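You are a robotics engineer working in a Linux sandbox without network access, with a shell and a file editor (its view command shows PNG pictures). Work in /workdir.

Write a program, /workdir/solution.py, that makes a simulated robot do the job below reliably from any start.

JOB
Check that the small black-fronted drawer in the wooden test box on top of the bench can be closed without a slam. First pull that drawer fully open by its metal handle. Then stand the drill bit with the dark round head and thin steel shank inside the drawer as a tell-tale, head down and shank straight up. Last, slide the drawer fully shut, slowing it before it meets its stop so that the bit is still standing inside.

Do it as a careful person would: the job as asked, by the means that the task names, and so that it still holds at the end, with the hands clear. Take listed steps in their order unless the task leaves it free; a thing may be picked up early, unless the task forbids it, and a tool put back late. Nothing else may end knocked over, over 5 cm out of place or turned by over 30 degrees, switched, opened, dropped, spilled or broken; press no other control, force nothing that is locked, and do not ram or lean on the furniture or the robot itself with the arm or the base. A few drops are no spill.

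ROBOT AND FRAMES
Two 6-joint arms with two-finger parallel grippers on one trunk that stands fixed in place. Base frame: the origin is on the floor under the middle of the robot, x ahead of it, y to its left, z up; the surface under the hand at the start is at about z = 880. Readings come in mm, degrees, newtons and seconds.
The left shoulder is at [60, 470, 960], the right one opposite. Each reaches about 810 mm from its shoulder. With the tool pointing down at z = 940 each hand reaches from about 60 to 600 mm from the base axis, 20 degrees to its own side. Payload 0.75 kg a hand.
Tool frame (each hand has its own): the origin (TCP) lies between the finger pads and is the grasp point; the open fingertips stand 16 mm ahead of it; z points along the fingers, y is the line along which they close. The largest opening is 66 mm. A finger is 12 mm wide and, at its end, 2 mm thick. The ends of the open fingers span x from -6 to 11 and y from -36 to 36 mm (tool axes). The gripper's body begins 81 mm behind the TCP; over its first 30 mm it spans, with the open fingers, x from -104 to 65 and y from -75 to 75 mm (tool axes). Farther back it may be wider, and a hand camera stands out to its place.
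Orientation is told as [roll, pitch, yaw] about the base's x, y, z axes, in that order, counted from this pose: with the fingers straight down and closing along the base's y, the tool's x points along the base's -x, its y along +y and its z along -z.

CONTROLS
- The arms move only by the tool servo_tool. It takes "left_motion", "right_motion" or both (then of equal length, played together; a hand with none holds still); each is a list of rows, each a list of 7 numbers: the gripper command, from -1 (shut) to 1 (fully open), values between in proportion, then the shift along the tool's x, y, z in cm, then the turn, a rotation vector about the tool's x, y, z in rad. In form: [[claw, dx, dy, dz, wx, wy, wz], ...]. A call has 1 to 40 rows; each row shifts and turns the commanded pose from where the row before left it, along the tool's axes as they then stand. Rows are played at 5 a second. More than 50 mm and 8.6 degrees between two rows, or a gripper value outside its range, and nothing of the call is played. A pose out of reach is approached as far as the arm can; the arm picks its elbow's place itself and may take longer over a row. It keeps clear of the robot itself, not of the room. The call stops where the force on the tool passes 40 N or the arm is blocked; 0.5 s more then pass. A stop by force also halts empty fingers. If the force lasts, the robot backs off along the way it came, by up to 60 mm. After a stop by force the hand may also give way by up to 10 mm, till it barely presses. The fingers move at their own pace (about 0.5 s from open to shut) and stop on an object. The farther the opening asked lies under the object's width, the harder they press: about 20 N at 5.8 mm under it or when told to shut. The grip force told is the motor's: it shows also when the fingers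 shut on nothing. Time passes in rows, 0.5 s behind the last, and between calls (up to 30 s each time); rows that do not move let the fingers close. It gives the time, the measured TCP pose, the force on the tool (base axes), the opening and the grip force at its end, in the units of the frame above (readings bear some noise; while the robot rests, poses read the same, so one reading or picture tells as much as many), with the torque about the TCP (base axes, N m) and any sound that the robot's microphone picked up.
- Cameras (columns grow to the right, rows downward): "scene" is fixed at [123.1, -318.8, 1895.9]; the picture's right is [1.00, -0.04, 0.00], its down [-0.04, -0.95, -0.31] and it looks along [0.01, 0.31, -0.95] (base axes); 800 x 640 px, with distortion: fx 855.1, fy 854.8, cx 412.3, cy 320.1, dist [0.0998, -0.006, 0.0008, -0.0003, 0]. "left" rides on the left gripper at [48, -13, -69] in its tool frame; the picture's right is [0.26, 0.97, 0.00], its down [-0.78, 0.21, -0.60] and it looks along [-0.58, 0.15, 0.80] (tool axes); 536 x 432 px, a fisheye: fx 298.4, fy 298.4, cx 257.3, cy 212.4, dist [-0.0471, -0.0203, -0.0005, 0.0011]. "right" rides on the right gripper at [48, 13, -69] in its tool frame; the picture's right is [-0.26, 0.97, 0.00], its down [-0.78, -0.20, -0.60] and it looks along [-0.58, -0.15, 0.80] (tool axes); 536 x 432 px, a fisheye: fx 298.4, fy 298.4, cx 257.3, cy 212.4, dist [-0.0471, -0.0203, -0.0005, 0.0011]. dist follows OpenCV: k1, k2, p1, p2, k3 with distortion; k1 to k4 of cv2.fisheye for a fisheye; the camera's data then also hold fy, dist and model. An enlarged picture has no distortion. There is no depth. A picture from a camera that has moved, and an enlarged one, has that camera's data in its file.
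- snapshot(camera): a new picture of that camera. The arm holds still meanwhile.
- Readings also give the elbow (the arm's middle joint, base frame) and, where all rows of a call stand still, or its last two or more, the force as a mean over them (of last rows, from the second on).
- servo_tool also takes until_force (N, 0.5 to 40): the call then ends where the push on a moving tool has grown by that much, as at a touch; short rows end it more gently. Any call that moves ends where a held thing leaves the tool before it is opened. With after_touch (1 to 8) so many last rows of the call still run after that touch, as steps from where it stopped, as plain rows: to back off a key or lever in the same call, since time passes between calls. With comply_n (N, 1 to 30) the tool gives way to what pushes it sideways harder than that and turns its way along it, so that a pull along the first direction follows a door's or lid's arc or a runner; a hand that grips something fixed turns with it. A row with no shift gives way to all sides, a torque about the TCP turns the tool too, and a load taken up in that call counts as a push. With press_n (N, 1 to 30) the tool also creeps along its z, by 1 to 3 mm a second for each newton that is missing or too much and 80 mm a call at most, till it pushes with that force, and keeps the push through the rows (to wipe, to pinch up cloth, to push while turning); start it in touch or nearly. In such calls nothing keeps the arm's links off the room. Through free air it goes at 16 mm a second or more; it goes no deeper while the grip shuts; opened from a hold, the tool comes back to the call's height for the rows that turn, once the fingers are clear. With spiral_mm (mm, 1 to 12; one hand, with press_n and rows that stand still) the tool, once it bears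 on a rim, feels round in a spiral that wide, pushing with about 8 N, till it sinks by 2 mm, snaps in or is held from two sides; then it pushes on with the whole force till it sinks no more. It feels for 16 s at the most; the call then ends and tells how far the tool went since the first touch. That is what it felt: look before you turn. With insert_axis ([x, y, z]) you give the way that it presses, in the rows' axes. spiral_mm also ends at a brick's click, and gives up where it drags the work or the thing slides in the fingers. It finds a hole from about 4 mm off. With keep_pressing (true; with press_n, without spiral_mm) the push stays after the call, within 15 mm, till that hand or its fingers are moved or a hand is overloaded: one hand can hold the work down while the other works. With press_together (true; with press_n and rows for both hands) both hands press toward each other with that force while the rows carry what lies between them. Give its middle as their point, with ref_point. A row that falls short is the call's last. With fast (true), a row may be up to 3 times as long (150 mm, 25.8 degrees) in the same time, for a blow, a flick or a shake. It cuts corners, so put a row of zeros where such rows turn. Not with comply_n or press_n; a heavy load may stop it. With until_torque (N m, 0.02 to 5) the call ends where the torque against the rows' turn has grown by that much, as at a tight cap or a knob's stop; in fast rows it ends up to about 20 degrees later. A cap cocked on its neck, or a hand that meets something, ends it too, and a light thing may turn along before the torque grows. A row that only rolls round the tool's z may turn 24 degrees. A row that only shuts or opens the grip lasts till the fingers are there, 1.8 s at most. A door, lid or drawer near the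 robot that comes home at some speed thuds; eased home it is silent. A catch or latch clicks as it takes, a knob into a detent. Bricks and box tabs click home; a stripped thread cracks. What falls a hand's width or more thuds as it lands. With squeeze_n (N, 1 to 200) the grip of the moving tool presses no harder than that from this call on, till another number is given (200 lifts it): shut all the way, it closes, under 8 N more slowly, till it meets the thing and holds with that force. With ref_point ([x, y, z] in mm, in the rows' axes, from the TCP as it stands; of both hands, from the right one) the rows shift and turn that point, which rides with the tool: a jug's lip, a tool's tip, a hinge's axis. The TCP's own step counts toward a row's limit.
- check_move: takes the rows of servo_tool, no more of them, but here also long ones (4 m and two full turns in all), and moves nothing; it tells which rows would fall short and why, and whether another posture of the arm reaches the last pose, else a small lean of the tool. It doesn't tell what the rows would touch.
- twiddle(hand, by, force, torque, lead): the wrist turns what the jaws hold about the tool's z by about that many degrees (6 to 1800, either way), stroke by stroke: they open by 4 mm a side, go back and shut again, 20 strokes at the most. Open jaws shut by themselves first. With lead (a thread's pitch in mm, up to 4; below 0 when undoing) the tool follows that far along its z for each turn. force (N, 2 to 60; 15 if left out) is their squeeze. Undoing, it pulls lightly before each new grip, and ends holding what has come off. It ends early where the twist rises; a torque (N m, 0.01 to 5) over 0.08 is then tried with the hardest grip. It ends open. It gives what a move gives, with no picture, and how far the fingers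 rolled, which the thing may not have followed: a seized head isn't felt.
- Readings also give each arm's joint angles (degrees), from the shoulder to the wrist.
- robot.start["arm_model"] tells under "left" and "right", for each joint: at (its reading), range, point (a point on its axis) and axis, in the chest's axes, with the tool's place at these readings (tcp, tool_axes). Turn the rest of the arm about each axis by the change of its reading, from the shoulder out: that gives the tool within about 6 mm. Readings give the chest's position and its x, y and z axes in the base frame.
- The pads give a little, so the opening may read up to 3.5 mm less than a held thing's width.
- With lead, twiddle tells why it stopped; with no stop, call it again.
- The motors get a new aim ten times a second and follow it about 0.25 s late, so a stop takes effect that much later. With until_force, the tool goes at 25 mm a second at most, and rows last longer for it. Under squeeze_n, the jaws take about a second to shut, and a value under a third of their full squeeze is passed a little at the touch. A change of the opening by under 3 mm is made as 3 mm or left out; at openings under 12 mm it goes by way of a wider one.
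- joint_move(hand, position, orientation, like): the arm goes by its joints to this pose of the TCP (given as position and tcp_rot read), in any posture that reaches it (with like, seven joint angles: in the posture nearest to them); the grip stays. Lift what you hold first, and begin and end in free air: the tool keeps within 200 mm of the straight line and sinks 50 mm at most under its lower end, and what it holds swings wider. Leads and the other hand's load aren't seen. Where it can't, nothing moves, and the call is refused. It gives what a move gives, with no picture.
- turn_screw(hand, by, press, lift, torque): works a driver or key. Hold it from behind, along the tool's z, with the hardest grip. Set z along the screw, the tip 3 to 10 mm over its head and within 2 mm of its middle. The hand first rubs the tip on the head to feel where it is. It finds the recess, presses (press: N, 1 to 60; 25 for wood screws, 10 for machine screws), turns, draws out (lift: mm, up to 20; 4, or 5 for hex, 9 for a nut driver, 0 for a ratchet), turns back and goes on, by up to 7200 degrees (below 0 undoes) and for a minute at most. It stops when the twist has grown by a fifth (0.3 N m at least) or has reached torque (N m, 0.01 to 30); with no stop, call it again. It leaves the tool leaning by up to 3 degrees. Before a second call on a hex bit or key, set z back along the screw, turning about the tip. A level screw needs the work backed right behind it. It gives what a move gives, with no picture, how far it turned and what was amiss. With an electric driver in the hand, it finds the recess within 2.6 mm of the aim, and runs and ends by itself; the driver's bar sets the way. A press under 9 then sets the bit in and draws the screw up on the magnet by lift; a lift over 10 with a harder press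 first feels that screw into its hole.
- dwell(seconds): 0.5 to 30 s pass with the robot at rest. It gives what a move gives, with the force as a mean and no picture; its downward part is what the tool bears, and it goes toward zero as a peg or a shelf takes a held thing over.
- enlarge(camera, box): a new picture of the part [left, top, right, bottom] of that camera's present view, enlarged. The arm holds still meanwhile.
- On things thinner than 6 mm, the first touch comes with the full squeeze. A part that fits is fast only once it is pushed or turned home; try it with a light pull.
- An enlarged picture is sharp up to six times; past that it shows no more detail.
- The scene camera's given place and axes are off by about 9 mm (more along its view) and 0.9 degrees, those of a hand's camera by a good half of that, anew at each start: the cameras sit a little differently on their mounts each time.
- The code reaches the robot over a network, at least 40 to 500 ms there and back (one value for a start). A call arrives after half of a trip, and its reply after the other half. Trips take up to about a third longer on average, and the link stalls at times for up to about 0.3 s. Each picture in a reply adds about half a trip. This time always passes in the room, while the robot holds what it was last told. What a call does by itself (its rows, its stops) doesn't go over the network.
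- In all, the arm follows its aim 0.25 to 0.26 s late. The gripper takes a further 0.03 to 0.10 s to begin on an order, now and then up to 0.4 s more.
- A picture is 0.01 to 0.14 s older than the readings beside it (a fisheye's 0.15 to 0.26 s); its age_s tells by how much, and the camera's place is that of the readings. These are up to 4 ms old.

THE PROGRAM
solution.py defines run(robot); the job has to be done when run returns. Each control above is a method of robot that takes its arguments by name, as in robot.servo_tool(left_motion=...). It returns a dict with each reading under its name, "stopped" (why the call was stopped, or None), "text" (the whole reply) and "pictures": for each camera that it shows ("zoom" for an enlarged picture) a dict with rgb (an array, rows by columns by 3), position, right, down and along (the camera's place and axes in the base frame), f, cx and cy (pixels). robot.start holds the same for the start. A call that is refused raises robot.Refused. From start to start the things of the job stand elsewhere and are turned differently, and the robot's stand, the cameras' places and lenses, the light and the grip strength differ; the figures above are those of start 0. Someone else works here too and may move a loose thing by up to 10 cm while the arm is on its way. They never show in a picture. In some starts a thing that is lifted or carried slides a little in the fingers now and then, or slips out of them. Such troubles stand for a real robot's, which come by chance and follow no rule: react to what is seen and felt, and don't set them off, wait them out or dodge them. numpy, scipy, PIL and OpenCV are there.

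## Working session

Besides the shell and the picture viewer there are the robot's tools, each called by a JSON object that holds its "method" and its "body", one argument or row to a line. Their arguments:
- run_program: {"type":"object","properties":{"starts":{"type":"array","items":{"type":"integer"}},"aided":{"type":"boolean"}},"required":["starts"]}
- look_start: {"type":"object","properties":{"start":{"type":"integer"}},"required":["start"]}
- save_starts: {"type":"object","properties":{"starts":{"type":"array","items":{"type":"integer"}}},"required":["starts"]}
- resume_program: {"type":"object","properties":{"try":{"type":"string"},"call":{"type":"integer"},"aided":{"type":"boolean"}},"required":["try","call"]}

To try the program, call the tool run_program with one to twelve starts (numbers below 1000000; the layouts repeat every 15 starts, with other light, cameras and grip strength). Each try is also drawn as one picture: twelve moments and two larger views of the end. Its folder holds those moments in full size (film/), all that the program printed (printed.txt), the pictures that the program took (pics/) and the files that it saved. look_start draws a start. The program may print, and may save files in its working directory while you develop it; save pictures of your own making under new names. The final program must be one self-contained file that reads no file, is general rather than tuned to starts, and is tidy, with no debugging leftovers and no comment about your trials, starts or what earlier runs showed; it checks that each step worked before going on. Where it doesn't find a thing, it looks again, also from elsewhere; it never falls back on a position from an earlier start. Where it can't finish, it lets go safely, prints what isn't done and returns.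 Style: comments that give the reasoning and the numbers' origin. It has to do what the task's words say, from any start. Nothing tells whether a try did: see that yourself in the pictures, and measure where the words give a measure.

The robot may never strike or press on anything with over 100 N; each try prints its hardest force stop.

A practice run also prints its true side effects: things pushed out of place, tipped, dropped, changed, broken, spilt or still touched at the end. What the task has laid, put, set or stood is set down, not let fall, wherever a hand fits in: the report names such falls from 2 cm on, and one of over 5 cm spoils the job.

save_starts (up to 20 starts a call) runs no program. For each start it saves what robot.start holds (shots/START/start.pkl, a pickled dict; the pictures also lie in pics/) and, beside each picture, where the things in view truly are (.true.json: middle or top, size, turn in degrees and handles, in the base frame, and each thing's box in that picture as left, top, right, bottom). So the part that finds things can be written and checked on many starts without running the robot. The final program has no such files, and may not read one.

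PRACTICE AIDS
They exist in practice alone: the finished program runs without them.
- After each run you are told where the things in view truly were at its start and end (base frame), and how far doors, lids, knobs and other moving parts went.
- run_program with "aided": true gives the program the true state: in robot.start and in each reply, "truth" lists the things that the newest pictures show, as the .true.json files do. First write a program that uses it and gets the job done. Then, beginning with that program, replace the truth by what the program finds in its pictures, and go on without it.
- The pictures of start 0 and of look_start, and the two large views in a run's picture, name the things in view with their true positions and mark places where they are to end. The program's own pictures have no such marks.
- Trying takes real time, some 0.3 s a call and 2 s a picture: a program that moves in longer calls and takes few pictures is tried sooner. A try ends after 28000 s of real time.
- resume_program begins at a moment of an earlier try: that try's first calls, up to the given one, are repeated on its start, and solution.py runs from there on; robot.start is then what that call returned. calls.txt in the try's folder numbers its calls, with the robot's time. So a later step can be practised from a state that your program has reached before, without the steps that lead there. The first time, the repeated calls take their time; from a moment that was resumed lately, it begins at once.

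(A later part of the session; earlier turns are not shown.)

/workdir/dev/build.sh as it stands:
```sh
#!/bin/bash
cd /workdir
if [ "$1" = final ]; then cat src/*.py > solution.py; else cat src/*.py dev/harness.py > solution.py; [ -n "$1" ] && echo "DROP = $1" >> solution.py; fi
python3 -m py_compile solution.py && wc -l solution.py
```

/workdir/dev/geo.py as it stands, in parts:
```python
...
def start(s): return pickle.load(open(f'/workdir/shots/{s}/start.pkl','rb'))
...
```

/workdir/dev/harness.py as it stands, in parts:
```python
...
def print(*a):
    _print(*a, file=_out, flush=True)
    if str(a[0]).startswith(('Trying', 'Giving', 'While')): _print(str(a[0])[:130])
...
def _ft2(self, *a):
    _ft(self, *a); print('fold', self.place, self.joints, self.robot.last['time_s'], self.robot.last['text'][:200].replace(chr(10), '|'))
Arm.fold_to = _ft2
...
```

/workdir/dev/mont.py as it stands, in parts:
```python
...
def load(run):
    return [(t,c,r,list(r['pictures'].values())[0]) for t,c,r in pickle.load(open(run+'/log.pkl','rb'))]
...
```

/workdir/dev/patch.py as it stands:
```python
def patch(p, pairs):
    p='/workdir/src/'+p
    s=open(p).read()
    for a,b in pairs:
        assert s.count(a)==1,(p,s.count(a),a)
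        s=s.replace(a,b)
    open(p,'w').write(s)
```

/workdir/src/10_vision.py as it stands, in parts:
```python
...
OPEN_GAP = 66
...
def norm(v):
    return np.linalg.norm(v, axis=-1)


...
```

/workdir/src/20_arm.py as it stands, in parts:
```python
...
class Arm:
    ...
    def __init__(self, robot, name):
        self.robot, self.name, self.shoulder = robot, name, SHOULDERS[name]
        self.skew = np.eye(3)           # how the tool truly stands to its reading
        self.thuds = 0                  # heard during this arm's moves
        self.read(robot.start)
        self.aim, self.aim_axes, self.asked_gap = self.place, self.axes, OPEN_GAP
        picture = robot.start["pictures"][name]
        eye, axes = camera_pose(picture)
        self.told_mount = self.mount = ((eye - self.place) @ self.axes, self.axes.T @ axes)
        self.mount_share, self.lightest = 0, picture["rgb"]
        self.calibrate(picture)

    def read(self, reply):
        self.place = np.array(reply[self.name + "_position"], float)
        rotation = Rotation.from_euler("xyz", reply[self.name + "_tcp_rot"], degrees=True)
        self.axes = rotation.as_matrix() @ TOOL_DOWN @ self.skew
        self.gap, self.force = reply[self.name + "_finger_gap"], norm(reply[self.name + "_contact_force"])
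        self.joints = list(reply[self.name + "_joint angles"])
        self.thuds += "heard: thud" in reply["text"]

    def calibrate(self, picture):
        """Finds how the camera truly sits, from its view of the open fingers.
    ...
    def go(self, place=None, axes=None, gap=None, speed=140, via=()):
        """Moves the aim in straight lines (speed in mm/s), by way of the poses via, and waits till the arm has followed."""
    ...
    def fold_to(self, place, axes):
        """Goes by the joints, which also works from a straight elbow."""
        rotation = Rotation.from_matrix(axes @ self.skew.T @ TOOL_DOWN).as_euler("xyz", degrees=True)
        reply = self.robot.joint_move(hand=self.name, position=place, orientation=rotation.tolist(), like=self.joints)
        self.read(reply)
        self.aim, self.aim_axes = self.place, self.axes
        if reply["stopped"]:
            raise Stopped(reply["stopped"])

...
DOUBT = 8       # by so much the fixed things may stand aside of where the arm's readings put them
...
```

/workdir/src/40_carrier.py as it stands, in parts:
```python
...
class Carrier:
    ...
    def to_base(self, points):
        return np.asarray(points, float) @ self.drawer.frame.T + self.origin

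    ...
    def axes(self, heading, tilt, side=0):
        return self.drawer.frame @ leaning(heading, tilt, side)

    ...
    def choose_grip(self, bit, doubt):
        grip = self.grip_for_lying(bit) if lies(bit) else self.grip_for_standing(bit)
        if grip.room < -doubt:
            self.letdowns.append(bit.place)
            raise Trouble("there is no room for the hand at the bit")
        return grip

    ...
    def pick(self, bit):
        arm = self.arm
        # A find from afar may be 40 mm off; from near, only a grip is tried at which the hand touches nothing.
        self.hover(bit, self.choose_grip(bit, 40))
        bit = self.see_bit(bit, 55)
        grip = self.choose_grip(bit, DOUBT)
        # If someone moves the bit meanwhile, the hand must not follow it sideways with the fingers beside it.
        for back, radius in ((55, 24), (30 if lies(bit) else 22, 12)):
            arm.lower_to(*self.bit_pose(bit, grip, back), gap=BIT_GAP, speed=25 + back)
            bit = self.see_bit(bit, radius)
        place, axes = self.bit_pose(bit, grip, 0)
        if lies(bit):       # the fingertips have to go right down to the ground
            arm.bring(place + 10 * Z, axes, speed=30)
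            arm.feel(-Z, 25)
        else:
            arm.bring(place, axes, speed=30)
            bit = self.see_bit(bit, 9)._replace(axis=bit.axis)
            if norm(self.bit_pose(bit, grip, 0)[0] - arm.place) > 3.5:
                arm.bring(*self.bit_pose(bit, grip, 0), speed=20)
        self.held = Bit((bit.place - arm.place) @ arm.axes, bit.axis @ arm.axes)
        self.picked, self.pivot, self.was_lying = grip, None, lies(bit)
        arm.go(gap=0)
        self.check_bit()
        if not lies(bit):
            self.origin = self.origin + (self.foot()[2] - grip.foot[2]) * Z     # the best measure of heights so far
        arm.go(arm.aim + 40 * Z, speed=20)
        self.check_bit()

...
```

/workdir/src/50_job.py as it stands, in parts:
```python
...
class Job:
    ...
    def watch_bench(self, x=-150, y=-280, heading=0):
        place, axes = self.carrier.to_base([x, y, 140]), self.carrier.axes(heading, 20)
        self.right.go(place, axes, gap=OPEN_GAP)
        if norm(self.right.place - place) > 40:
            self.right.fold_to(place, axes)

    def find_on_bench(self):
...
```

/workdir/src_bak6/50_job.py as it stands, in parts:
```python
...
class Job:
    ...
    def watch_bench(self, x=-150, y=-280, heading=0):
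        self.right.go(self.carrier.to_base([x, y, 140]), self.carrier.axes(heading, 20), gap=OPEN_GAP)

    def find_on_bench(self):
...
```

View /workdir/view/a.png

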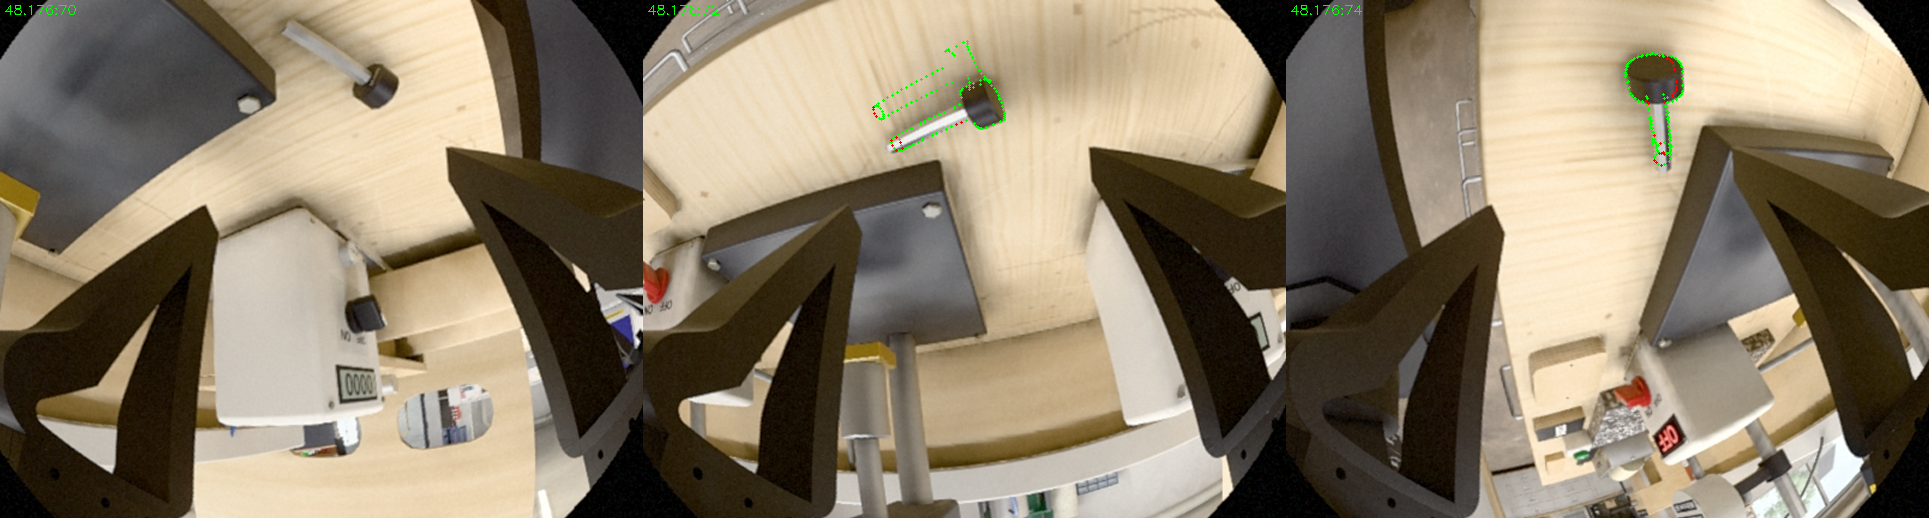

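```bash
cd /workdir; python3 - <<'E'
import sys; sys.path.insert(0,'dev')
from patch import patch
patch('40_carrier.py',[("""        # A find from afar may be 40 mm off; from near, only a grip is tried at which the hand touches nothing.
""","""        # A find from afar may be 40 mm off, one from near 14 mm; but after a bump no narrow grip is risked again.
"""),("grip = self.choose_grip(bit, DOUBT)","grip = self.choose_grip(bit, DOUBT if arm.bumped else 14)")])
patch('20_arm.py',[("""        self.thuds = 0                  # heard during this arm's moves
        self.read(robot.start)
""","""        self.thuds = 0                  # heard during this arm's moves
        self.bumped = False             # whether it was ever stopped by force
        self.posture = list(robot.start[name + "_joint angles"])
        self.read(robot.start)
"""),("""        self.joints = list(reply[self.name + "_joint angles"])
        self.thuds += "heard: thud" in reply["text"]
""","""        self.thuds += "heard: thud" in reply["text"]
        self.bumped |= "force" in (reply.get("stopped") or "")
"""),('''"""Goes by the joints, which also works from a straight elbow."""''','''"""Goes by the joints, which also works from a straight elbow or a wrist that is turned to its end."""'''),
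("like=self.joints","like=self.posture")])
patch('50_job.py',[("""        self.right.go(self.carrier.to_base([x, y, 140]), self.carrier.axes(heading, 20), gap=OPEN_GAP)
""","""        place, axes = self.carrier.to_base([x, y, 140]), self.carrier.axes(heading, 20)
        self.right.go(place, axes, gap=OPEN_GAP)
        if norm(self.right.place - place) > 40:
            self.right.fold_to(place, axes)
""")])
E
sed -i 's/self.place, self.joints, self.robot.last/self.place, self.robot.last[self.name + "_joint angles"], self.robot.last/' dev/harness.py
dev/build.sh "(1,0.5,15,(15,40))"; python3 - <<'E'
import pickle
for s in range(0,60):
    r=pickle.load(open('/workdir/shots/%d/start.pkl'%s,'rb'))
    if s<15: print(s,r['right_joint angles'],r['right_position'],repr(r.get('stopped','none')))
E
```

```text
1468 solution.py
0 [59.8, 10.1, 0.0, 70.2, -0.1, 100.3, 59.7] [263.9, -120.4, 1095.9] None
1 [60.7, 18.0, 0.0, 64.2, 0.0, 98.4, 60.5] [278.0, -82.6, 1067.8] None
2 [63.4, 40.1, 0.0, 27.4, 0.0, 113.4, 63.3] [290.1, -11.5, 1066.4] None
3 [61.8, 26.6, 0.0, 50.9, 0.0, 103.3, 61.8] [285.7, -49.1, 1067.0] None
4 [60.2, 14.3, 0.0, 69.8, 0.0, 96.7, 60.1] [272.6, -99.1, 1067.6] None
5 [61.1, 23.5, 0.0, 51.6, 0.0, 105.7, 61.0] [282.7, -66.1, 1089.2] None
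6 [62.8, 33.9, 0.0, 38.5, 0.1, 108.4, 62.7] [288.8, -25.5, 1066.5] None
7 [63.5, 41.1, 0.0, 25.4, 0.1, 114.2, 63.3] [289.7, -9.2, 1066.9] None
8 [61.5, 24.9, 0.0, 53.6, 0.0, 102.3, 61.5] [285.0, -55.5, 1066.9] None
9 [60.1, 14.2, 0.0, 63.2, 0.1, 103.2, 59.9] [270.7, -103.9, 1101.9] None
10 [61.7, 26.2, 0.0, 51.4, 0.0, 103.1, 61.6] [285.9, -50.4, 1067.4] None
11 [50.7, 10.7, 0.0, 74.5, 0.0, 95.6, 50.9] [320.0, -152.7, 1069.1] None
12 [61.3, 22.5, 0.0, 57.3, 0.0, 100.8, 61.2] [282.6, -64.0, 1067.6] None
13 [50.8, 11.3, 0.0, 73.8, 0.0, 95.5, 50.8] [321.5, -149.3, 1068.7] None
14 [50.2, 7.0, 0.0, 79.6, 0.1, 94.1, 50.0] [311.5, -168.3, 1068.7] None
```

{"method": "run_program", "body": {
  "starts": [174,176,177,179],
  "aided": true
}}

```text
start 174: the program ran to its end; ended at 314 s after 181 calls; force stops 0; side effects: none; picture: runs/049_start174/film.png
truly, at the start (base frame, mm): test drawer middle [523.0, 160.0, 937.0], slid to 0.0 (shut 0.0, open 220.0); 26 mm cup bit middle [325.0, -325.0, 914.0], turned -129.0 degrees; runner tester switch middle [397.0, -40.0, 978.0], turned to -0.0 degrees (shut 0.0, open 90.0); runner tester zero button middle [403.0, -40.0, 920.0], slid to -0.0 (shut 0.0, open 5.0); branding press ram middle [469.0, -310.0, 1043.0], slid to -0.0 (shut 0.0, open 44.0); blank plaque middle [289.0, -423.0, 889.0], turned -90.0 degrees; branding press lever middle [473.0, -365.0, 1280.0], turned to -0.0 degrees (shut 0.0, open 80.0); die heater switch middle [347.0, -465.0, 928.0], turned to -0.0 degrees (shut 0.0, open 90.0); dowels drawer middle [444.0, 94.0, 716.0], slid to 0.0 (shut 0.0, open 336.0)
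truly, at the end (base frame, mm): test drawer middle [523.0, 160.0, 937.0], slid to -0.0 (shut 0.0, open 220.0); 26 mm cup bit middle [504.0, 130.0, 953.0], turned -52.0 degrees; runner tester switch middle [397.0, -40.0, 978.0], turned to -0.0 degrees (shut 0.0, open 90.0); runner tester zero button middle [403.0, -40.0, 920.0], slid to -0.0 (shut 0.0, open 5.0); branding press ram middle [469.0, -310.0, 1043.0], slid to -0.0 (shut 0.0, open 44.0); dowels drawer middle [444.0, 94.0, 716.0], slid to 0.0 (shut 0.0, open 336.0); blank plaque middle [289.0, -423.0, 889.0], turned -90.0 degrees; die heater switch middle [347.0, -465.0, 928.0], turned to -0.0 degrees (shut 0.0, open 90.0); branding press lever middle [473.0, -365.0, 1280.0], turned to -0.0 degrees (shut 0.0, open 80.0)
truly, parts that move: test drawer slides from 0 (shut) to 220 (open) mm: 0 at the start, 0 to 220 on the way, -0 at the end; runner tester switch turns from 0 (shut) to 90 (open) degrees: -0 at the start, -0 to -0 on the way, -0 at the end; runner tester zero button slides from 0 (shut) to 5 (open) mm: -0 at the start, -0 to -0 on the way, -0 at the end; branding press ram slides from 0 (shut) to 44 (open) mm: -0 at the start, -0 to -0 on the way, -0 at the end; branding press lever turns from 0 (shut) to 80 (open) degrees: -0 at the start, -0 to -0 on the way, -0 at the end; die heater switch turns from 0 (shut) to 90 (open) degrees: -0 at the start, -0 to -0 on the way, -0 at the end; dowels drawer slides from 0 (shut) to 336 (open) mm: 0 at the start, 0 to 0 on the way, 0 at the end; screws drawer slides from 0 (shut) to 336 (open) mm: 0 at the start, 0 to 0 on the way, 0 at the end
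Trying again: forced drop.
Trying again: the bit slid in the fingers.

start 176: the program ran to its end; ended at 304 s after 188 calls; force stops 0; side effects: none; picture: runs/049_start176/film.png
truly, at the start (base frame, mm): test drawer middle [523.0, 110.0, 937.0], slid to 0.0 (shut 0.0, open 220.0); 26 mm cup bit middle [279.0, -286.0, 914.0], turned -178.0 degrees; runner tester switch middle [397.0, -90.0, 978.0], turned to -0.0 degrees (shut 0.0, open 90.0); runner tester zero button middle [403.0, -90.0, 920.0], slid to -0.0 (shut 0.0, open 5.0); grooved carcass middle [370.0, 452.0, 927.0], turned 180.0 degrees; dowels drawer middle [444.0, 44.0, 716.0], slid to 0.0 (shut 0.0, open 336.0); die heater switch middle [347.0, -515.0, 928.0], turned to -0.0 degrees (shut 0.0, open 90.0); blank plaque middle [289.0, -511.0, 889.0], turned -90.0 degrees
truly, at the end (base frame, mm): test drawer middle [523.0, 110.0, 937.0], slid to -0.0 (shut 0.0, open 220.0); 26 mm cup bit middle [540.0, 130.0, 953.0], turned -107.0 degrees; runner tester switch middle [397.0, -90.0, 978.0], turned to -0.0 degrees (shut 0.0, open 90.0); runner tester zero button middle [403.0, -90.0, 920.0], slid to -0.0 (shut 0.0, open 5.0); dowels drawer middle [444.0, 44.0, 716.0], slid to 0.0 (shut 0.0, open 336.0); branding press ram middle [469.0, -360.0, 1043.0], slid to -0.0 (shut 0.0, open 44.0); grooved carcass middle [370.0, 452.0, 927.0], turned 180.0 degrees; blank plaque middle [289.0, -511.0, 889.0], turned -90.0 degrees; die heater switch middle [347.0, -515.0, 928.0], turned to -0.0 degrees (shut 0.0, open 90.0); branding press lever middle [473.0, -415.0, 1280.0], turned to -0.0 degrees (shut 0.0, open 80.0)
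truly, parts that move: test drawer slides from 0 (shut) to 220 (open) mm: 0 at the start, 0 to 220 on the way, -0 at the end; runner tester switch turns from 0 (shut) to 90 (open) degrees: -0 at the start, -0 to -0 on the way, -0 at the end; runner tester zero button slides from 0 (shut) to 5 (open) mm: -0 at the start, -0 to -0 on the way, -0 at the end; dowels drawer slides from 0 (shut) to 336 (open) mm: 0 at the start, 0 to 0 on the way, 0 at the end; die heater switch turns from 0 (shut) to 90 (open) degrees: -0 at the start, -0 to -0 on the way, -0 at the end; branding press ram slides from 0 (shut) to 44 (open) mm: -0 at the start, -0 to -0 on the way, -0 at the end; branding press lever turns from 0 (shut) to 80 (open) degrees: -0 at the start, -0 to -0 on the way, -0 at the end; screws drawer slides from 0 (shut) to 336 (open) mm: 0 at the start, 0 to 0 on the way, 0 at the end
Trying again: forced drop.
Trying again: the bit did not come to stand.

start 177: the program ran to its end; ended at 407 s after 193 calls; force stops 0; side effects: none; picture: runs/049_start177/film.png
truly, at the start (base frame, mm): test drawer middle [523.0, 160.0, 937.0], slid to 0.0 (shut 0.0, open 220.0); 26 mm cup bit middle [308.0, -256.0, 914.0], turned 130.0 degrees; runner tester switch middle [397.0, -40.0, 978.0], turned to -0.0 degrees (shut 0.0, open 90.0); runner tester zero button middle [403.0, -40.0, 920.0], slid to -0.0 (shut 0.0, open 5.0); branding press ram middle [469.0, -310.0, 1043.0], slid to -0.0 (shut 0.0, open 44.0); grooved carcass middle [370.0, 502.0, 927.0], turned 180.0 degrees; blank plaque middle [289.0, -407.0, 889.0], turned -90.0 degrees; dowels drawer middle [444.0, 94.0, 716.0], slid to 0.0 (shut 0.0, open 336.0); mortised block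 middle [590.0, 482.0, 899.0], turned 180.0 degrees; branding press lever middle [473.0, -365.0, 1280.0], turned to -0.0 degrees (shut 0.0, open 80.0); die heater switch middle [347.0, -465.0, 928.0], turned to -0.0 degrees (shut 0.0, open 90.0)
truly, at the end (base frame, mm): test drawer middle [523.0, 160.0, 937.0], slid to -0.0 (shut 0.0, open 220.0); 26 mm cup bit middle [505.0, 128.0, 953.0], turned -75.0 degrees; runner tester switch middle [397.0, -40.0, 978.0], turned to -0.0 degrees (shut 0.0, open 90.0); runner tester zero button middle [403.0, -40.0, 920.0], slid to -0.0 (shut 0.0, open 5.0); branding press ram middle [469.0, -310.0, 1043.0], slid to -0.0 (shut 0.0, open 44.0); dowels drawer middle [444.0, 94.0, 716.0], slid to 0.0 (shut 0.0, open 336.0); blank plaque middle [289.0, -407.0, 889.0], turned -90.0 degrees; grooved carcass middle [370.0, 502.0, 927.0], turned 180.0 degrees; die heater switch middle [347.0, -465.0, 928.0], turned to -0.0 degrees (shut 0.0, open 90.0); branding press lever middle [473.0, -365.0, 1280.0], turned to -0.0 degrees (shut 0.0, open 80.0); mortised block middle [590.0, 482.0, 899.0], turned 180.0 degrees
truly, parts that move: test drawer slides from 0 (shut) to 220 (open) mm: 0 at the start, 0 to 220 on the way, -0 at the end; runner tester switch turns from 0 (shut) to 90 (open) degrees: -0 at the start, -0 to -0 on the way, -0 at the end; runner tester zero button slides from 0 (shut) to 5 (open) mm: -0 at the start, -0 to -0 on the way, -0 at the end; branding press ram slides from 0 (shut) to 44 (open) mm: -0 at the start, -0 to -0 on the way, -0 at the end; dowels drawer slides from 0 (shut) to 336 (open) mm: 0 at the start, 0 to 0 on the way, 0 at the end; branding press lever turns from 0 (shut) to 80 (open) degrees: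 -0 at the start, -0 to -0 on the way, -0 at the end; die heater switch turns from 0 (shut) to 90 (open) degrees: -0 at the start, -0 to -0 on the way, -0 at the end; screws drawer slides from 0 (shut) to 336 (open) mm: 0 at the start, 0 to 0 on the way, 0 at the end
Trying again: forced drop.
Trying again: stopped in row 6 (right hand): the held thing left the tool; the commanded pose is now the measured one.
Trying again: stopped in row 5 (right hand): the held thing left the tool; the commanded pose is now the measured one.

start 179: the program ran to its end; ended at 337 s after 194 calls; force stops 2, the hardest at 40 N; side effects: none; picture: runs/049_start179/film.png
truly, at the start (base frame, mm): test drawer middle [523.0, 110.0, 937.0], slid to 0.0 (shut 0.0, open 220.0); 26 mm cup bit middle [257.0, -420.0, 914.0], turned -118.0 degrees; test drawer tray top [539.0, 110.0, 919.0], turned -90.0 degrees; runner tester switch middle [397.0, -90.0, 978.0], turned to -0.0 degrees (shut 0.0, open 90.0); branding press ram middle [469.0, -360.0, 1043.0], slid to -0.0 (shut 0.0, open 44.0); branding press lever middle [473.0, -415.0, 1280.0], turned to -0.0 degrees (shut 0.0, open 80.0); die heater switch middle [347.0, -515.0, 928.0], turned to -0.0 degrees (shut 0.0, open 90.0); grooved carcass middle [370.0, 452.0, 927.0], turned 180.0 degrees; dowels drawer middle [444.0, 44.0, 716.0], slid to 0.0 (shut 0.0, open 336.0); blank plaque middle [289.0, -525.0, 889.0], turned -90.0 degrees
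truly, at the end (base frame, mm): test drawer middle [523.0, 110.0, 937.0], slid to -0.0 (shut 0.0, open 220.0); 26 mm cup bit middle [483.0, 125.0, 953.0], turned -15.0 degrees; runner tester switch middle [397.0, -90.0, 978.0], turned to -0.0 degrees (shut 0.0, open 90.0); runner tester zero button middle [403.0, -90.0, 920.0], slid to -0.0 (shut 0.0, open 5.0); branding press ram middle [469.0, -360.0, 1043.0], slid to -0.0 (shut 0.0, open 44.0); dowels drawer middle [444.0, 44.0, 716.0], slid to 0.0 (shut 0.0, open 336.0); grooved carcass middle [370.0, 452.0, 927.0], turned 180.0 degrees; branding press lever middle [473.0, -415.0, 1280.0], turned to -0.0 degrees (shut 0.0, open 80.0); die heater switch middle [347.0, -515.0, 928.0], turned to -0.0 degrees (shut 0.0, open 90.0); blank plaque middle [289.0, -525.0, 889.0], turned -90.0 degrees; mortised block middle [590.0, 432.0, 899.0], turned 180.0 degrees
truly, parts that move: test drawer slides from 0 (shut) to 220 (open) mm: 0 at the start, 0 to 220 on the way, -0 at the end; runner tester switch turns from 0 (shut) to 90 (open) degrees: -0 at the start, -0 to -0 on the way, -0 at the end; branding press ram slides from 0 (shut) to 44 (open) mm: -0 at the start, -0 to -0 on the way, -0 at the end; branding press lever turns from 0 (shut) to 80 (open) degrees: -0 at the start, -0 to -0 on the way, -0 at the end; die heater switch turns from 0 (shut) to 90 (open) degrees: -0 at the start, -0 to -0 on the way, -0 at the end; dowels drawer slides from 0 (shut) to 336 (open) mm: 0 at the start, 0 to 0 on the way, 0 at the end; runner tester zero button slides from 0 (shut) to 5 (open) mm: -0 at the start, -0 to -0 on the way, -0 at the end; screws drawer slides from 0 (shut) to 336 (open) mm: 0 at the start, 0 to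 0 on the way, 0 at the end
Trying again: forced drop.
Trying again: the bit did not come to stand.
Trying again: stopped in row 11 (right hand): the force on the tool passed its limit at 40 N (the readings are from after the stop
```

```bash
cd /workdir; grep "^fold" runs/049_start174/trace.txt | cut -c1-140; for s in 049_start179 049_start176 048_start173; do echo == $s; grep -v "bit err" runs/$s/trace.txt | grep -B16 -m1 "did not come to stand" | cut -c1-170; done; echo ====; grep -v "bit err" runs/049_start179/trace.txt | grep -A44 -m1 "did not come to stand" | cut -c1-190
```

```text
fold [ 190.7 -247.4 1084.2] [70.1, -22.1, 0.0, 108.7, -13.7, 89.8, 69.6] 1.8 time_s: 1.8|left_position: [285.4, 209.4, 1136.1]|left_tcp_rot:
== 049_start179
 78 R set_right<take_bit       t135 p[ 334.7 -322.   973.6] lag[-0.1  1.6 -0.3] r0.3 F[-8 -7 -6] g8.5 f33
 79 R set_right<take_bit       t139 p[ 299.5 -107.3  972.1] lag[-0.2  1.3  1.2] r0.3 F[ -7 -15  -5] g8.5 f33
held [40.7 -0.5  3.8] 113.7 H46 foot [ -99.8 -179.9   15.5] share 1.00 [295.0, -95.0, 957.0] 97
 81 R set_right<take_bit       t142 p[ 299.1 -104.5  962.1] lag[ 0.2 -1.5 11.2] r1.5 F[ 8 15  1] g8.5 f33
place r-6.4 [ -67.1 -394.2  -57.4] h20 t98 H46 room-0.9 s20 [ -85 -190  -68]
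 82 R carry<_carry2            t146 p[277.9 -84.1 961.8] lag[-0.7  0.5  0. ] r0.6 F[ 1 -5  6] g8.5 f33
held [40.6 -0.8  4.9] 112.2 H45 foot [ -80.7 -190.8  -27.1] share 0.80 [280.0, -65.0, 949.0] 15
 84 R carry<_carry2            t148 p[277.6 -86.  934.5] lag[-1.7  2.2 -0.9] r0.7 F[ 0 -9  5] g8.5 f33
held [40.6 -0.9  5.8] 110.9 H45 foot [ -79.9 -192.2  -54.1] share 0.74 [280.0, -67.0, 921.0] 15
 86 R feel<set_down            t150 p[277.3 -85.2 931.7] lag[-1.4  1.4 -0.6] r0.8 F[ 0 -9  7] g8.5 f34
 87 R feel<set_down            t151 p[277.  -84.1 929.8] lag[-1.1  0.3 -1.2] r0.8 F[-2 -9  7] g8.5 f33
 88 R feel<set_down            t152 p[277.3 -82.7 929.5] lag[-1.4 -1.1 -3.4] r0.8 F[  0 -10  10] g8.8 f33
 89 R feel<set_down            t153 p[277.3 -82.8 929.5] lag[-1.4 -1.  -5.9] r0.6 F[ 0 -5 10] g8.8 f33
 90 R feel<set_down            t155 p[277.2 -82.8 929.4] lag[-1.3 -1.  -8.3] r1.1 F[-1 -9 12] g8.8 f33
 91 R feel<set_down            t156 p[277.1 -82.3 929.4] lag[-1.2 -1.5 -1.8] r1.2 F[-1 -1  0] g8.8 f33
held [38.2 -0.7  5.9] 112.2 H43 foot [ -80.  -188.   -56.9] share 0.89 [280.0, -63.0, 916.0] 15
Trying again: the bit did not come to stand.
== 049_start176
 71 R lower_to<pick            t129 p[ 318. -171.  934.] lag[-0.4  2.9 -5.1] r0.7 F[-5 -7  1] g31.9 f0
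 73 R bring<pick               t131 p[ 320.6 -157.2  918. ] lag[-0.3  3.  -5. ] r0.6 F[ -7 -10   2] g31.9 f0
 75 R pick<take_bit            t132 p[ 320.7 -156.8  918.3] lag[-0.4  2.6 -5.3] r0.7 F[-5 -7  0] g8.9 f23
held [14.8  0.2 31.8] 27.3 H36 foot [ -49.3 -271.8  -73. ] share 0.91 [320.0, -159.0, 915.0] 0
 77 R pick<take_bit            t135 p[ 319.5 -156.5  943. ] lag[ 0.8  2.3 10. ] r1.4 F[  1   3 -10] g8.9 f23
held [21.3 -0.1 45.3] 26.7 H51 foot [ -51.8 -273.4  -57.8] share 0.99 [317.0, -159.0, 925.0] 0
place r13.0 [ -49.3 -273.6  -68. ] h65 t26 H36 room34.1 s0 [ -49.3 -273.6  -68. ]
 79 R carry<_carry2            t136 p[ 321.8 -161.2  951.8] lag[-0.8  0.1  5.8] r0.9 F[10 13 -1] g8.9 f23
held [21.3 -0.1 45.4] 26.6 H51 foot [ -46.8 -273.7  -49.3] share 1.00 [321.0, -163.0, 934.0] 5
 81 R carry<_carry2            t138 p[ 321.8 -161.6  945.8] lag[-0.9  0.5 -1.1] r0.3 F[6 6 2] g8.9 f23
held [21.3 -0.1 45.2] 26.8 H51 foot [ -46.3 -273.7  -55.3] share 1.00 [321.0, -163.0, 928.0] 6
 83 R feel<set_down            t139 p[ 322.1 -161.4  945.3] lag[-1.2  0.3 -3.1] r0.5 F[5 4 2] g8.9 f22
 84 R feel<set_down            t140 p[ 322.5 -161.1  945.1] lag[-1.6 -0.  -5.4] r0.7 F[3 3 4] g8.9 f23
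 85 R feel<set_down            t141 p[ 322.8 -160.5  945.1] lag[-1.9 -0.6 -7.9] r1.0 F[2 1 5] g8.9 f23
 86 R feel<set_down            t143 p[ 320.5 -162.4  943.7] lag[ 0.4  1.3 -0.4] r0.2 F[-5 -4 -4] g8.9 f22
held [21.3 -0.1 45.2] 26.8 H51 foot [ -47.8 -274.3  -57.4] share 0.98 [320.0, -164.0, 926.0] 6
Trying again: the bit did not come to stand.
== 048_start173
held [41.8 -0.2 -6.4] 118.4 H46 foot [-104.5 -215.8  -34.7] share 0.98 [298.0, -48.0, 907.0] 99
149 R set_right<take_bit       t265 p[323.3 -56.  960.1] lag[ 0.5 -0.6 11.9] r1.4 F[-1  0 -8] g8.8 f24
150 R set_right<take_bit       t266 p[311.4 -54.3 963.7] lag[-2.1 -2.6  8.3] r0.9 F[ 8 17  0] g8.8 f24
held [41.9 -0.  -6.5] 118.5 H46 foot [-115.7 -212.3   14.8] share 1.00 [286.0, -46.0, 957.0] 99
152 R set_right<take_bit       t268 p[309.4 -54.3 964.4] lag[-0.1 -2.6  7.6] r1.0 F[ 7 18  1] g8.8 f24
place r7.5 [ -93.5 -209.5  -53. ] h20 t98 H46 room10.4 s0 [ -85 -190  -68]
153 R carry<_carry2            t271 p[299.6 -31.1 969.6] lag[-2.4  0.2 -6.7] r0.7 F[ 0 -5  5] g8.8 f24
held [41.8 -0.  -6.9] 119.1 H46 foot [ -80.9 -189.3  -20.6] share 0.97 [295.0, -31.0, 943.0] 23
155 R carry<_carry2            t273 p[299.4 -30.6 943. ] lag[-1.8 -0.2 -8.2] r0.7 F[ -1 -11   7] g8.8 f24
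held [41.9 -0.1 -6.5] 118.5 H46 foot [ -80.4 -189.   -47.2] share 0.94 [295.0, -31.0, 917.0] 23
157 R feel<set_down            t275 p[299.4 -30.3 943. ] lag[ -1.8  -0.5 -10.7] r1.0 F[-1 -7  7] g8.8 f24
158 R feel<set_down            t276 p[299.2 -29.8 943.3] lag[ -1.6  -1.  -13.5] r1.3 F[ -2 -10   9] g8.8 f24
159 R feel<set_down            t277 p[299.4 -29.3 943. ] lag[ -1.8  -1.5 -15.7] r1.6 F[ -2 -10  12] g8.8 f24
160 R feel<set_down            t278 p[299.4 -29.3 943. ] lag[ -1.8  -1.5 -18.2] r2.0 F[-2 -9 12] g8.8 f24
161 R feel<set_down            t280 p[299.4 -29.  942.8] lag[ -1.8  -1.8 -10.5] r1.8 F[-2 -2  4] g8.8 f24
held [41.4 -0.5 -7.2] 119.7 H46 foot [ -80.3 -187.6  -47.1] share 0.79 [295.0, -30.0, 917.0] 23
Trying again: the bit did not come to stand.
====
Trying again: the bit did not come to stand.
 93 R rise<after_trouble_with_bit t158 p[277.6 -82.5 946.3] lag[-1.7 -1.3  8.2] r1.5 F[  2   9 -12] g8.8 f33
 94 R after_trouble_with_bit<persist t159 p[277.5 -82.6 946.3] lag[-1.6 -1.2  8.2] r1.5 F[  2   9 -11] g8.8 f33
held [40.5 -0.4  3.9] 113.7 H46 foot [ -82.2 -189.6  -42.5] share 0.77 [280.0, -64.0, 933.0] 16
   !! 96 stopped in row 11 (right hand): the force on the tool passed its limit at 40 N (the readings are from after the stop); the commanded pose is now the measured one []
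 96 R set_right<take_bit       t162 p[ 277.3 -102.9  925.4] lag[0. 0. 0.] r0.0 F[0 6 2] g8.8 f32
Trying again: stopped in row 11 (right hand): the force on the tool passed its limit at 40 N (the readings are from after the stop); the commanded pose is now the measured one.
 97 R rise<after_trouble_with_bit t163 p[ 275.4 -105.7  938.2] lag[ 1.9  2.8 14.1] r1.7 F[  1  -1 -10] g8.8 f34
 98 R after_trouble_with_bit<persist t164 p[ 275.4 -105.5  938.7] lag[ 1.9  2.6 13.6] r1.6 F[ 2 -1 -9] g8.8 f33
held [40.  -0.3  3. ] 115.1 H46 foot [-117.3 -202.7  -42.9] share 1.00 [277.0, -93.0, 924.0] 58
100 R set_right<take_bit       t167 p[ 275.6 -103.9  963.2] lag[ 1.7  1.  10.1] r1.7 F[-3 -4 -7] g8.8 f33
101 R set_right<take_bit       t168 p[ 296.4 -107.5  971.5] lag[2.9 1.5 1.8] r0.9 F[-5 -8 -5] g8.8 f33
held [40.  -0.3  3. ] 115.2 H46 foot [-102.7 -181.    16.2] share 1.00 [292.0, -96.0, 956.0] 98
103 R set_right<take_bit       t172 p[ 297.9 -105.6  963.6] lag[ 1.4 -0.4  9.7] r1.7 F[ 7 15  0] g8.8 f33
place r-6.4 [ -67.1 -394.2  -57.4] h20 t98 H46 room-0.9 s20 [ -85 -190  -68]
104 R carry<_carry2            t176 p[278.6 -84.6 963.4] lag[-0.3  1.1 -2.2] r0.7 F[ 1 -6  6] g8.8 f33
held [39.8 -0.4  3.5] 114.6 H45 foot [ -82.6 -191.   -25. ] share 0.81 [281.0, -65.0, 951.0] 17
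106 R carry<_carry2            t178 p[278.1 -84.9 934.9] lag[-0.3  1.3 -2. ] r0.6 F[ -2 -10   6] g8.8 f34
held [40.2 -0.8  4.3] 113.3 H45 foot [ -81.6 -191.6  -53.6] share 0.65 [280.0, -66.0, 922.0] 17
108 R feel<set_down            t179 p[277.8 -85.  931.9] lag[-0.   1.4 -1.5] r0.6 F[-1 -7  7] g8.8 f33
109 R feel<set_down            t180 p[277.9 -85.3 929.5] lag[-0.1  1.7 -1.6] r0.5 F[-2 -8  8] g8.8 f33
110 R feel<set_down            t182 p[278.1 -84.3 929.5] lag[-0.3  0.7 -4.1] r0.4 F[-1 -9  9] g8.8 f34
111 R feel<set_down            t183 p[278.3 -83.8 929.4] lag[-0.5  0.2 -6.5] r0.4 F[-2 -9 11] g8.8 f33
112 R feel<set_down            t184 p[278.2 -83.8 929.4] lag[-0.4  0.2 -9. ] r0.6 F[-1 -7 12] g8.8 f33
113 R feel<set_down            t186 p[278.2 -83.5 929.5] lag[-0.4 -0.1 -2.9] r0.6 F[ 0  3 -2] g8.8 f33
held [40.2 -0.8  4.3] 113.3 H45 foot [ -80.9 -189.7  -59.1] share 0.55 [280.0, -64.0, 917.0] 17
115 R let_go<set_down          t187 p[278.3 -83.7 928.5] lag[-0.5  0.1 -1.9] r0.4 F[0 0 0] g31.8 f0
116 R withdraw<rise            t188 p[278.4 -82.9 930. ] lag[-0.6 -0.7  6.5] r1.0 F[  1   6 -11] g31.8 f0
117 R withdraw<rise            t191 p[ 213.8 -106.9  923.5] lag[-1.2 -0.4  3.3] r0.6 F[ 1  8 -7] g31.8 f0
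118 R rise<let_go              t193 p[ 213.4 -106.3 1050.6] lag[-0.8 -1.   7.7] r1.4 F[  0  -1 -10] g31.8 f0
119 R watch_bench<find_on_bench t197 p[ 217.5 -171.4 1084.8] lag[ 1.8  0.4 -1.5] r0.7 F[ -5 -11  -8] g65.8 f0
121 R hover<see_from_two_sides t204 p[ 273.1 -133.1 1005.1] lag[ 2.2  1.8 -1.4] r0.3 F[-9 -8 -5] g65.8 f0
123 R hover<see_from_two_sides t208 p[ 214.5 -102.3 1005.3] lag[-0.3  2.9 -1.6] r0.7 F[ -2 -13  -5] g65.8 f0
plan r12.5 [ -97.  -161.9  -68. ] h80 t30 H36 room29.5 s0
125 R hover<pick               t220 p[ 258.3 -121.6 1008.4] lag[2.  1.1 6.5] r0.7 F[-4 -2 -6] g65.8 f0
plan r12.9 [ -93.2 -164.9  -68. ] h80 t30 H36 room34.4 s0
127 R lower_to<pick            t228 p[270.2 -91.7 966.6] lag[-0.2  0.8 -5.4] r0.5 F[1 2 5] g31.8 f0
129 R lower_to<pick            t230 p[271.3 -78.9 938. ] lag[ 2.3  2.4 -3. ] r0.2 F[-2 -7  3] g31.8 f0
131 R bring<pick               t232 p[274.2 -68.2 924. ] lag[ 2.3  4.3 -2.2] r0.4 F[ -6 -10   2] g31.8 f0
132 R bring<pick               t233 p[277.1 -62.4 924.1] lag[ 2.   2.6 -1.4] r0.2 F[ -7 -12  -1] g31.8 f0
134 R bring<pick               t235 p[276.  -63.7 922.4] lag[-0.  -1.6  1.7] r0.3 F[ 6  9 -1] g31.8 f0
135 R bring<pick               t236 p[275.6 -66.  921. ] lag[ 0.9 -1.8  6.3] r0.8 F[ 4  8 -4] g31.8 f0
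136 R bring<pick               t237 p[274.8 -67.9 921. ] lag[ 2.6 -0.2 10.8] r1.4 F[ 3  6 -7] g31.8 f0
137 R pick<take_bit            t238 p[274.9 -69.  921.2] lag[ 2.5  0.9 10.6] r1.6 F[ 2  5 -1] g8.8 f33
held [14.5 -0.7 29.4] 32.1 H36 foot [ -91.5 -175.1  -62. ] share 0.92 [272.0, -69.0, 915.0] 1
```

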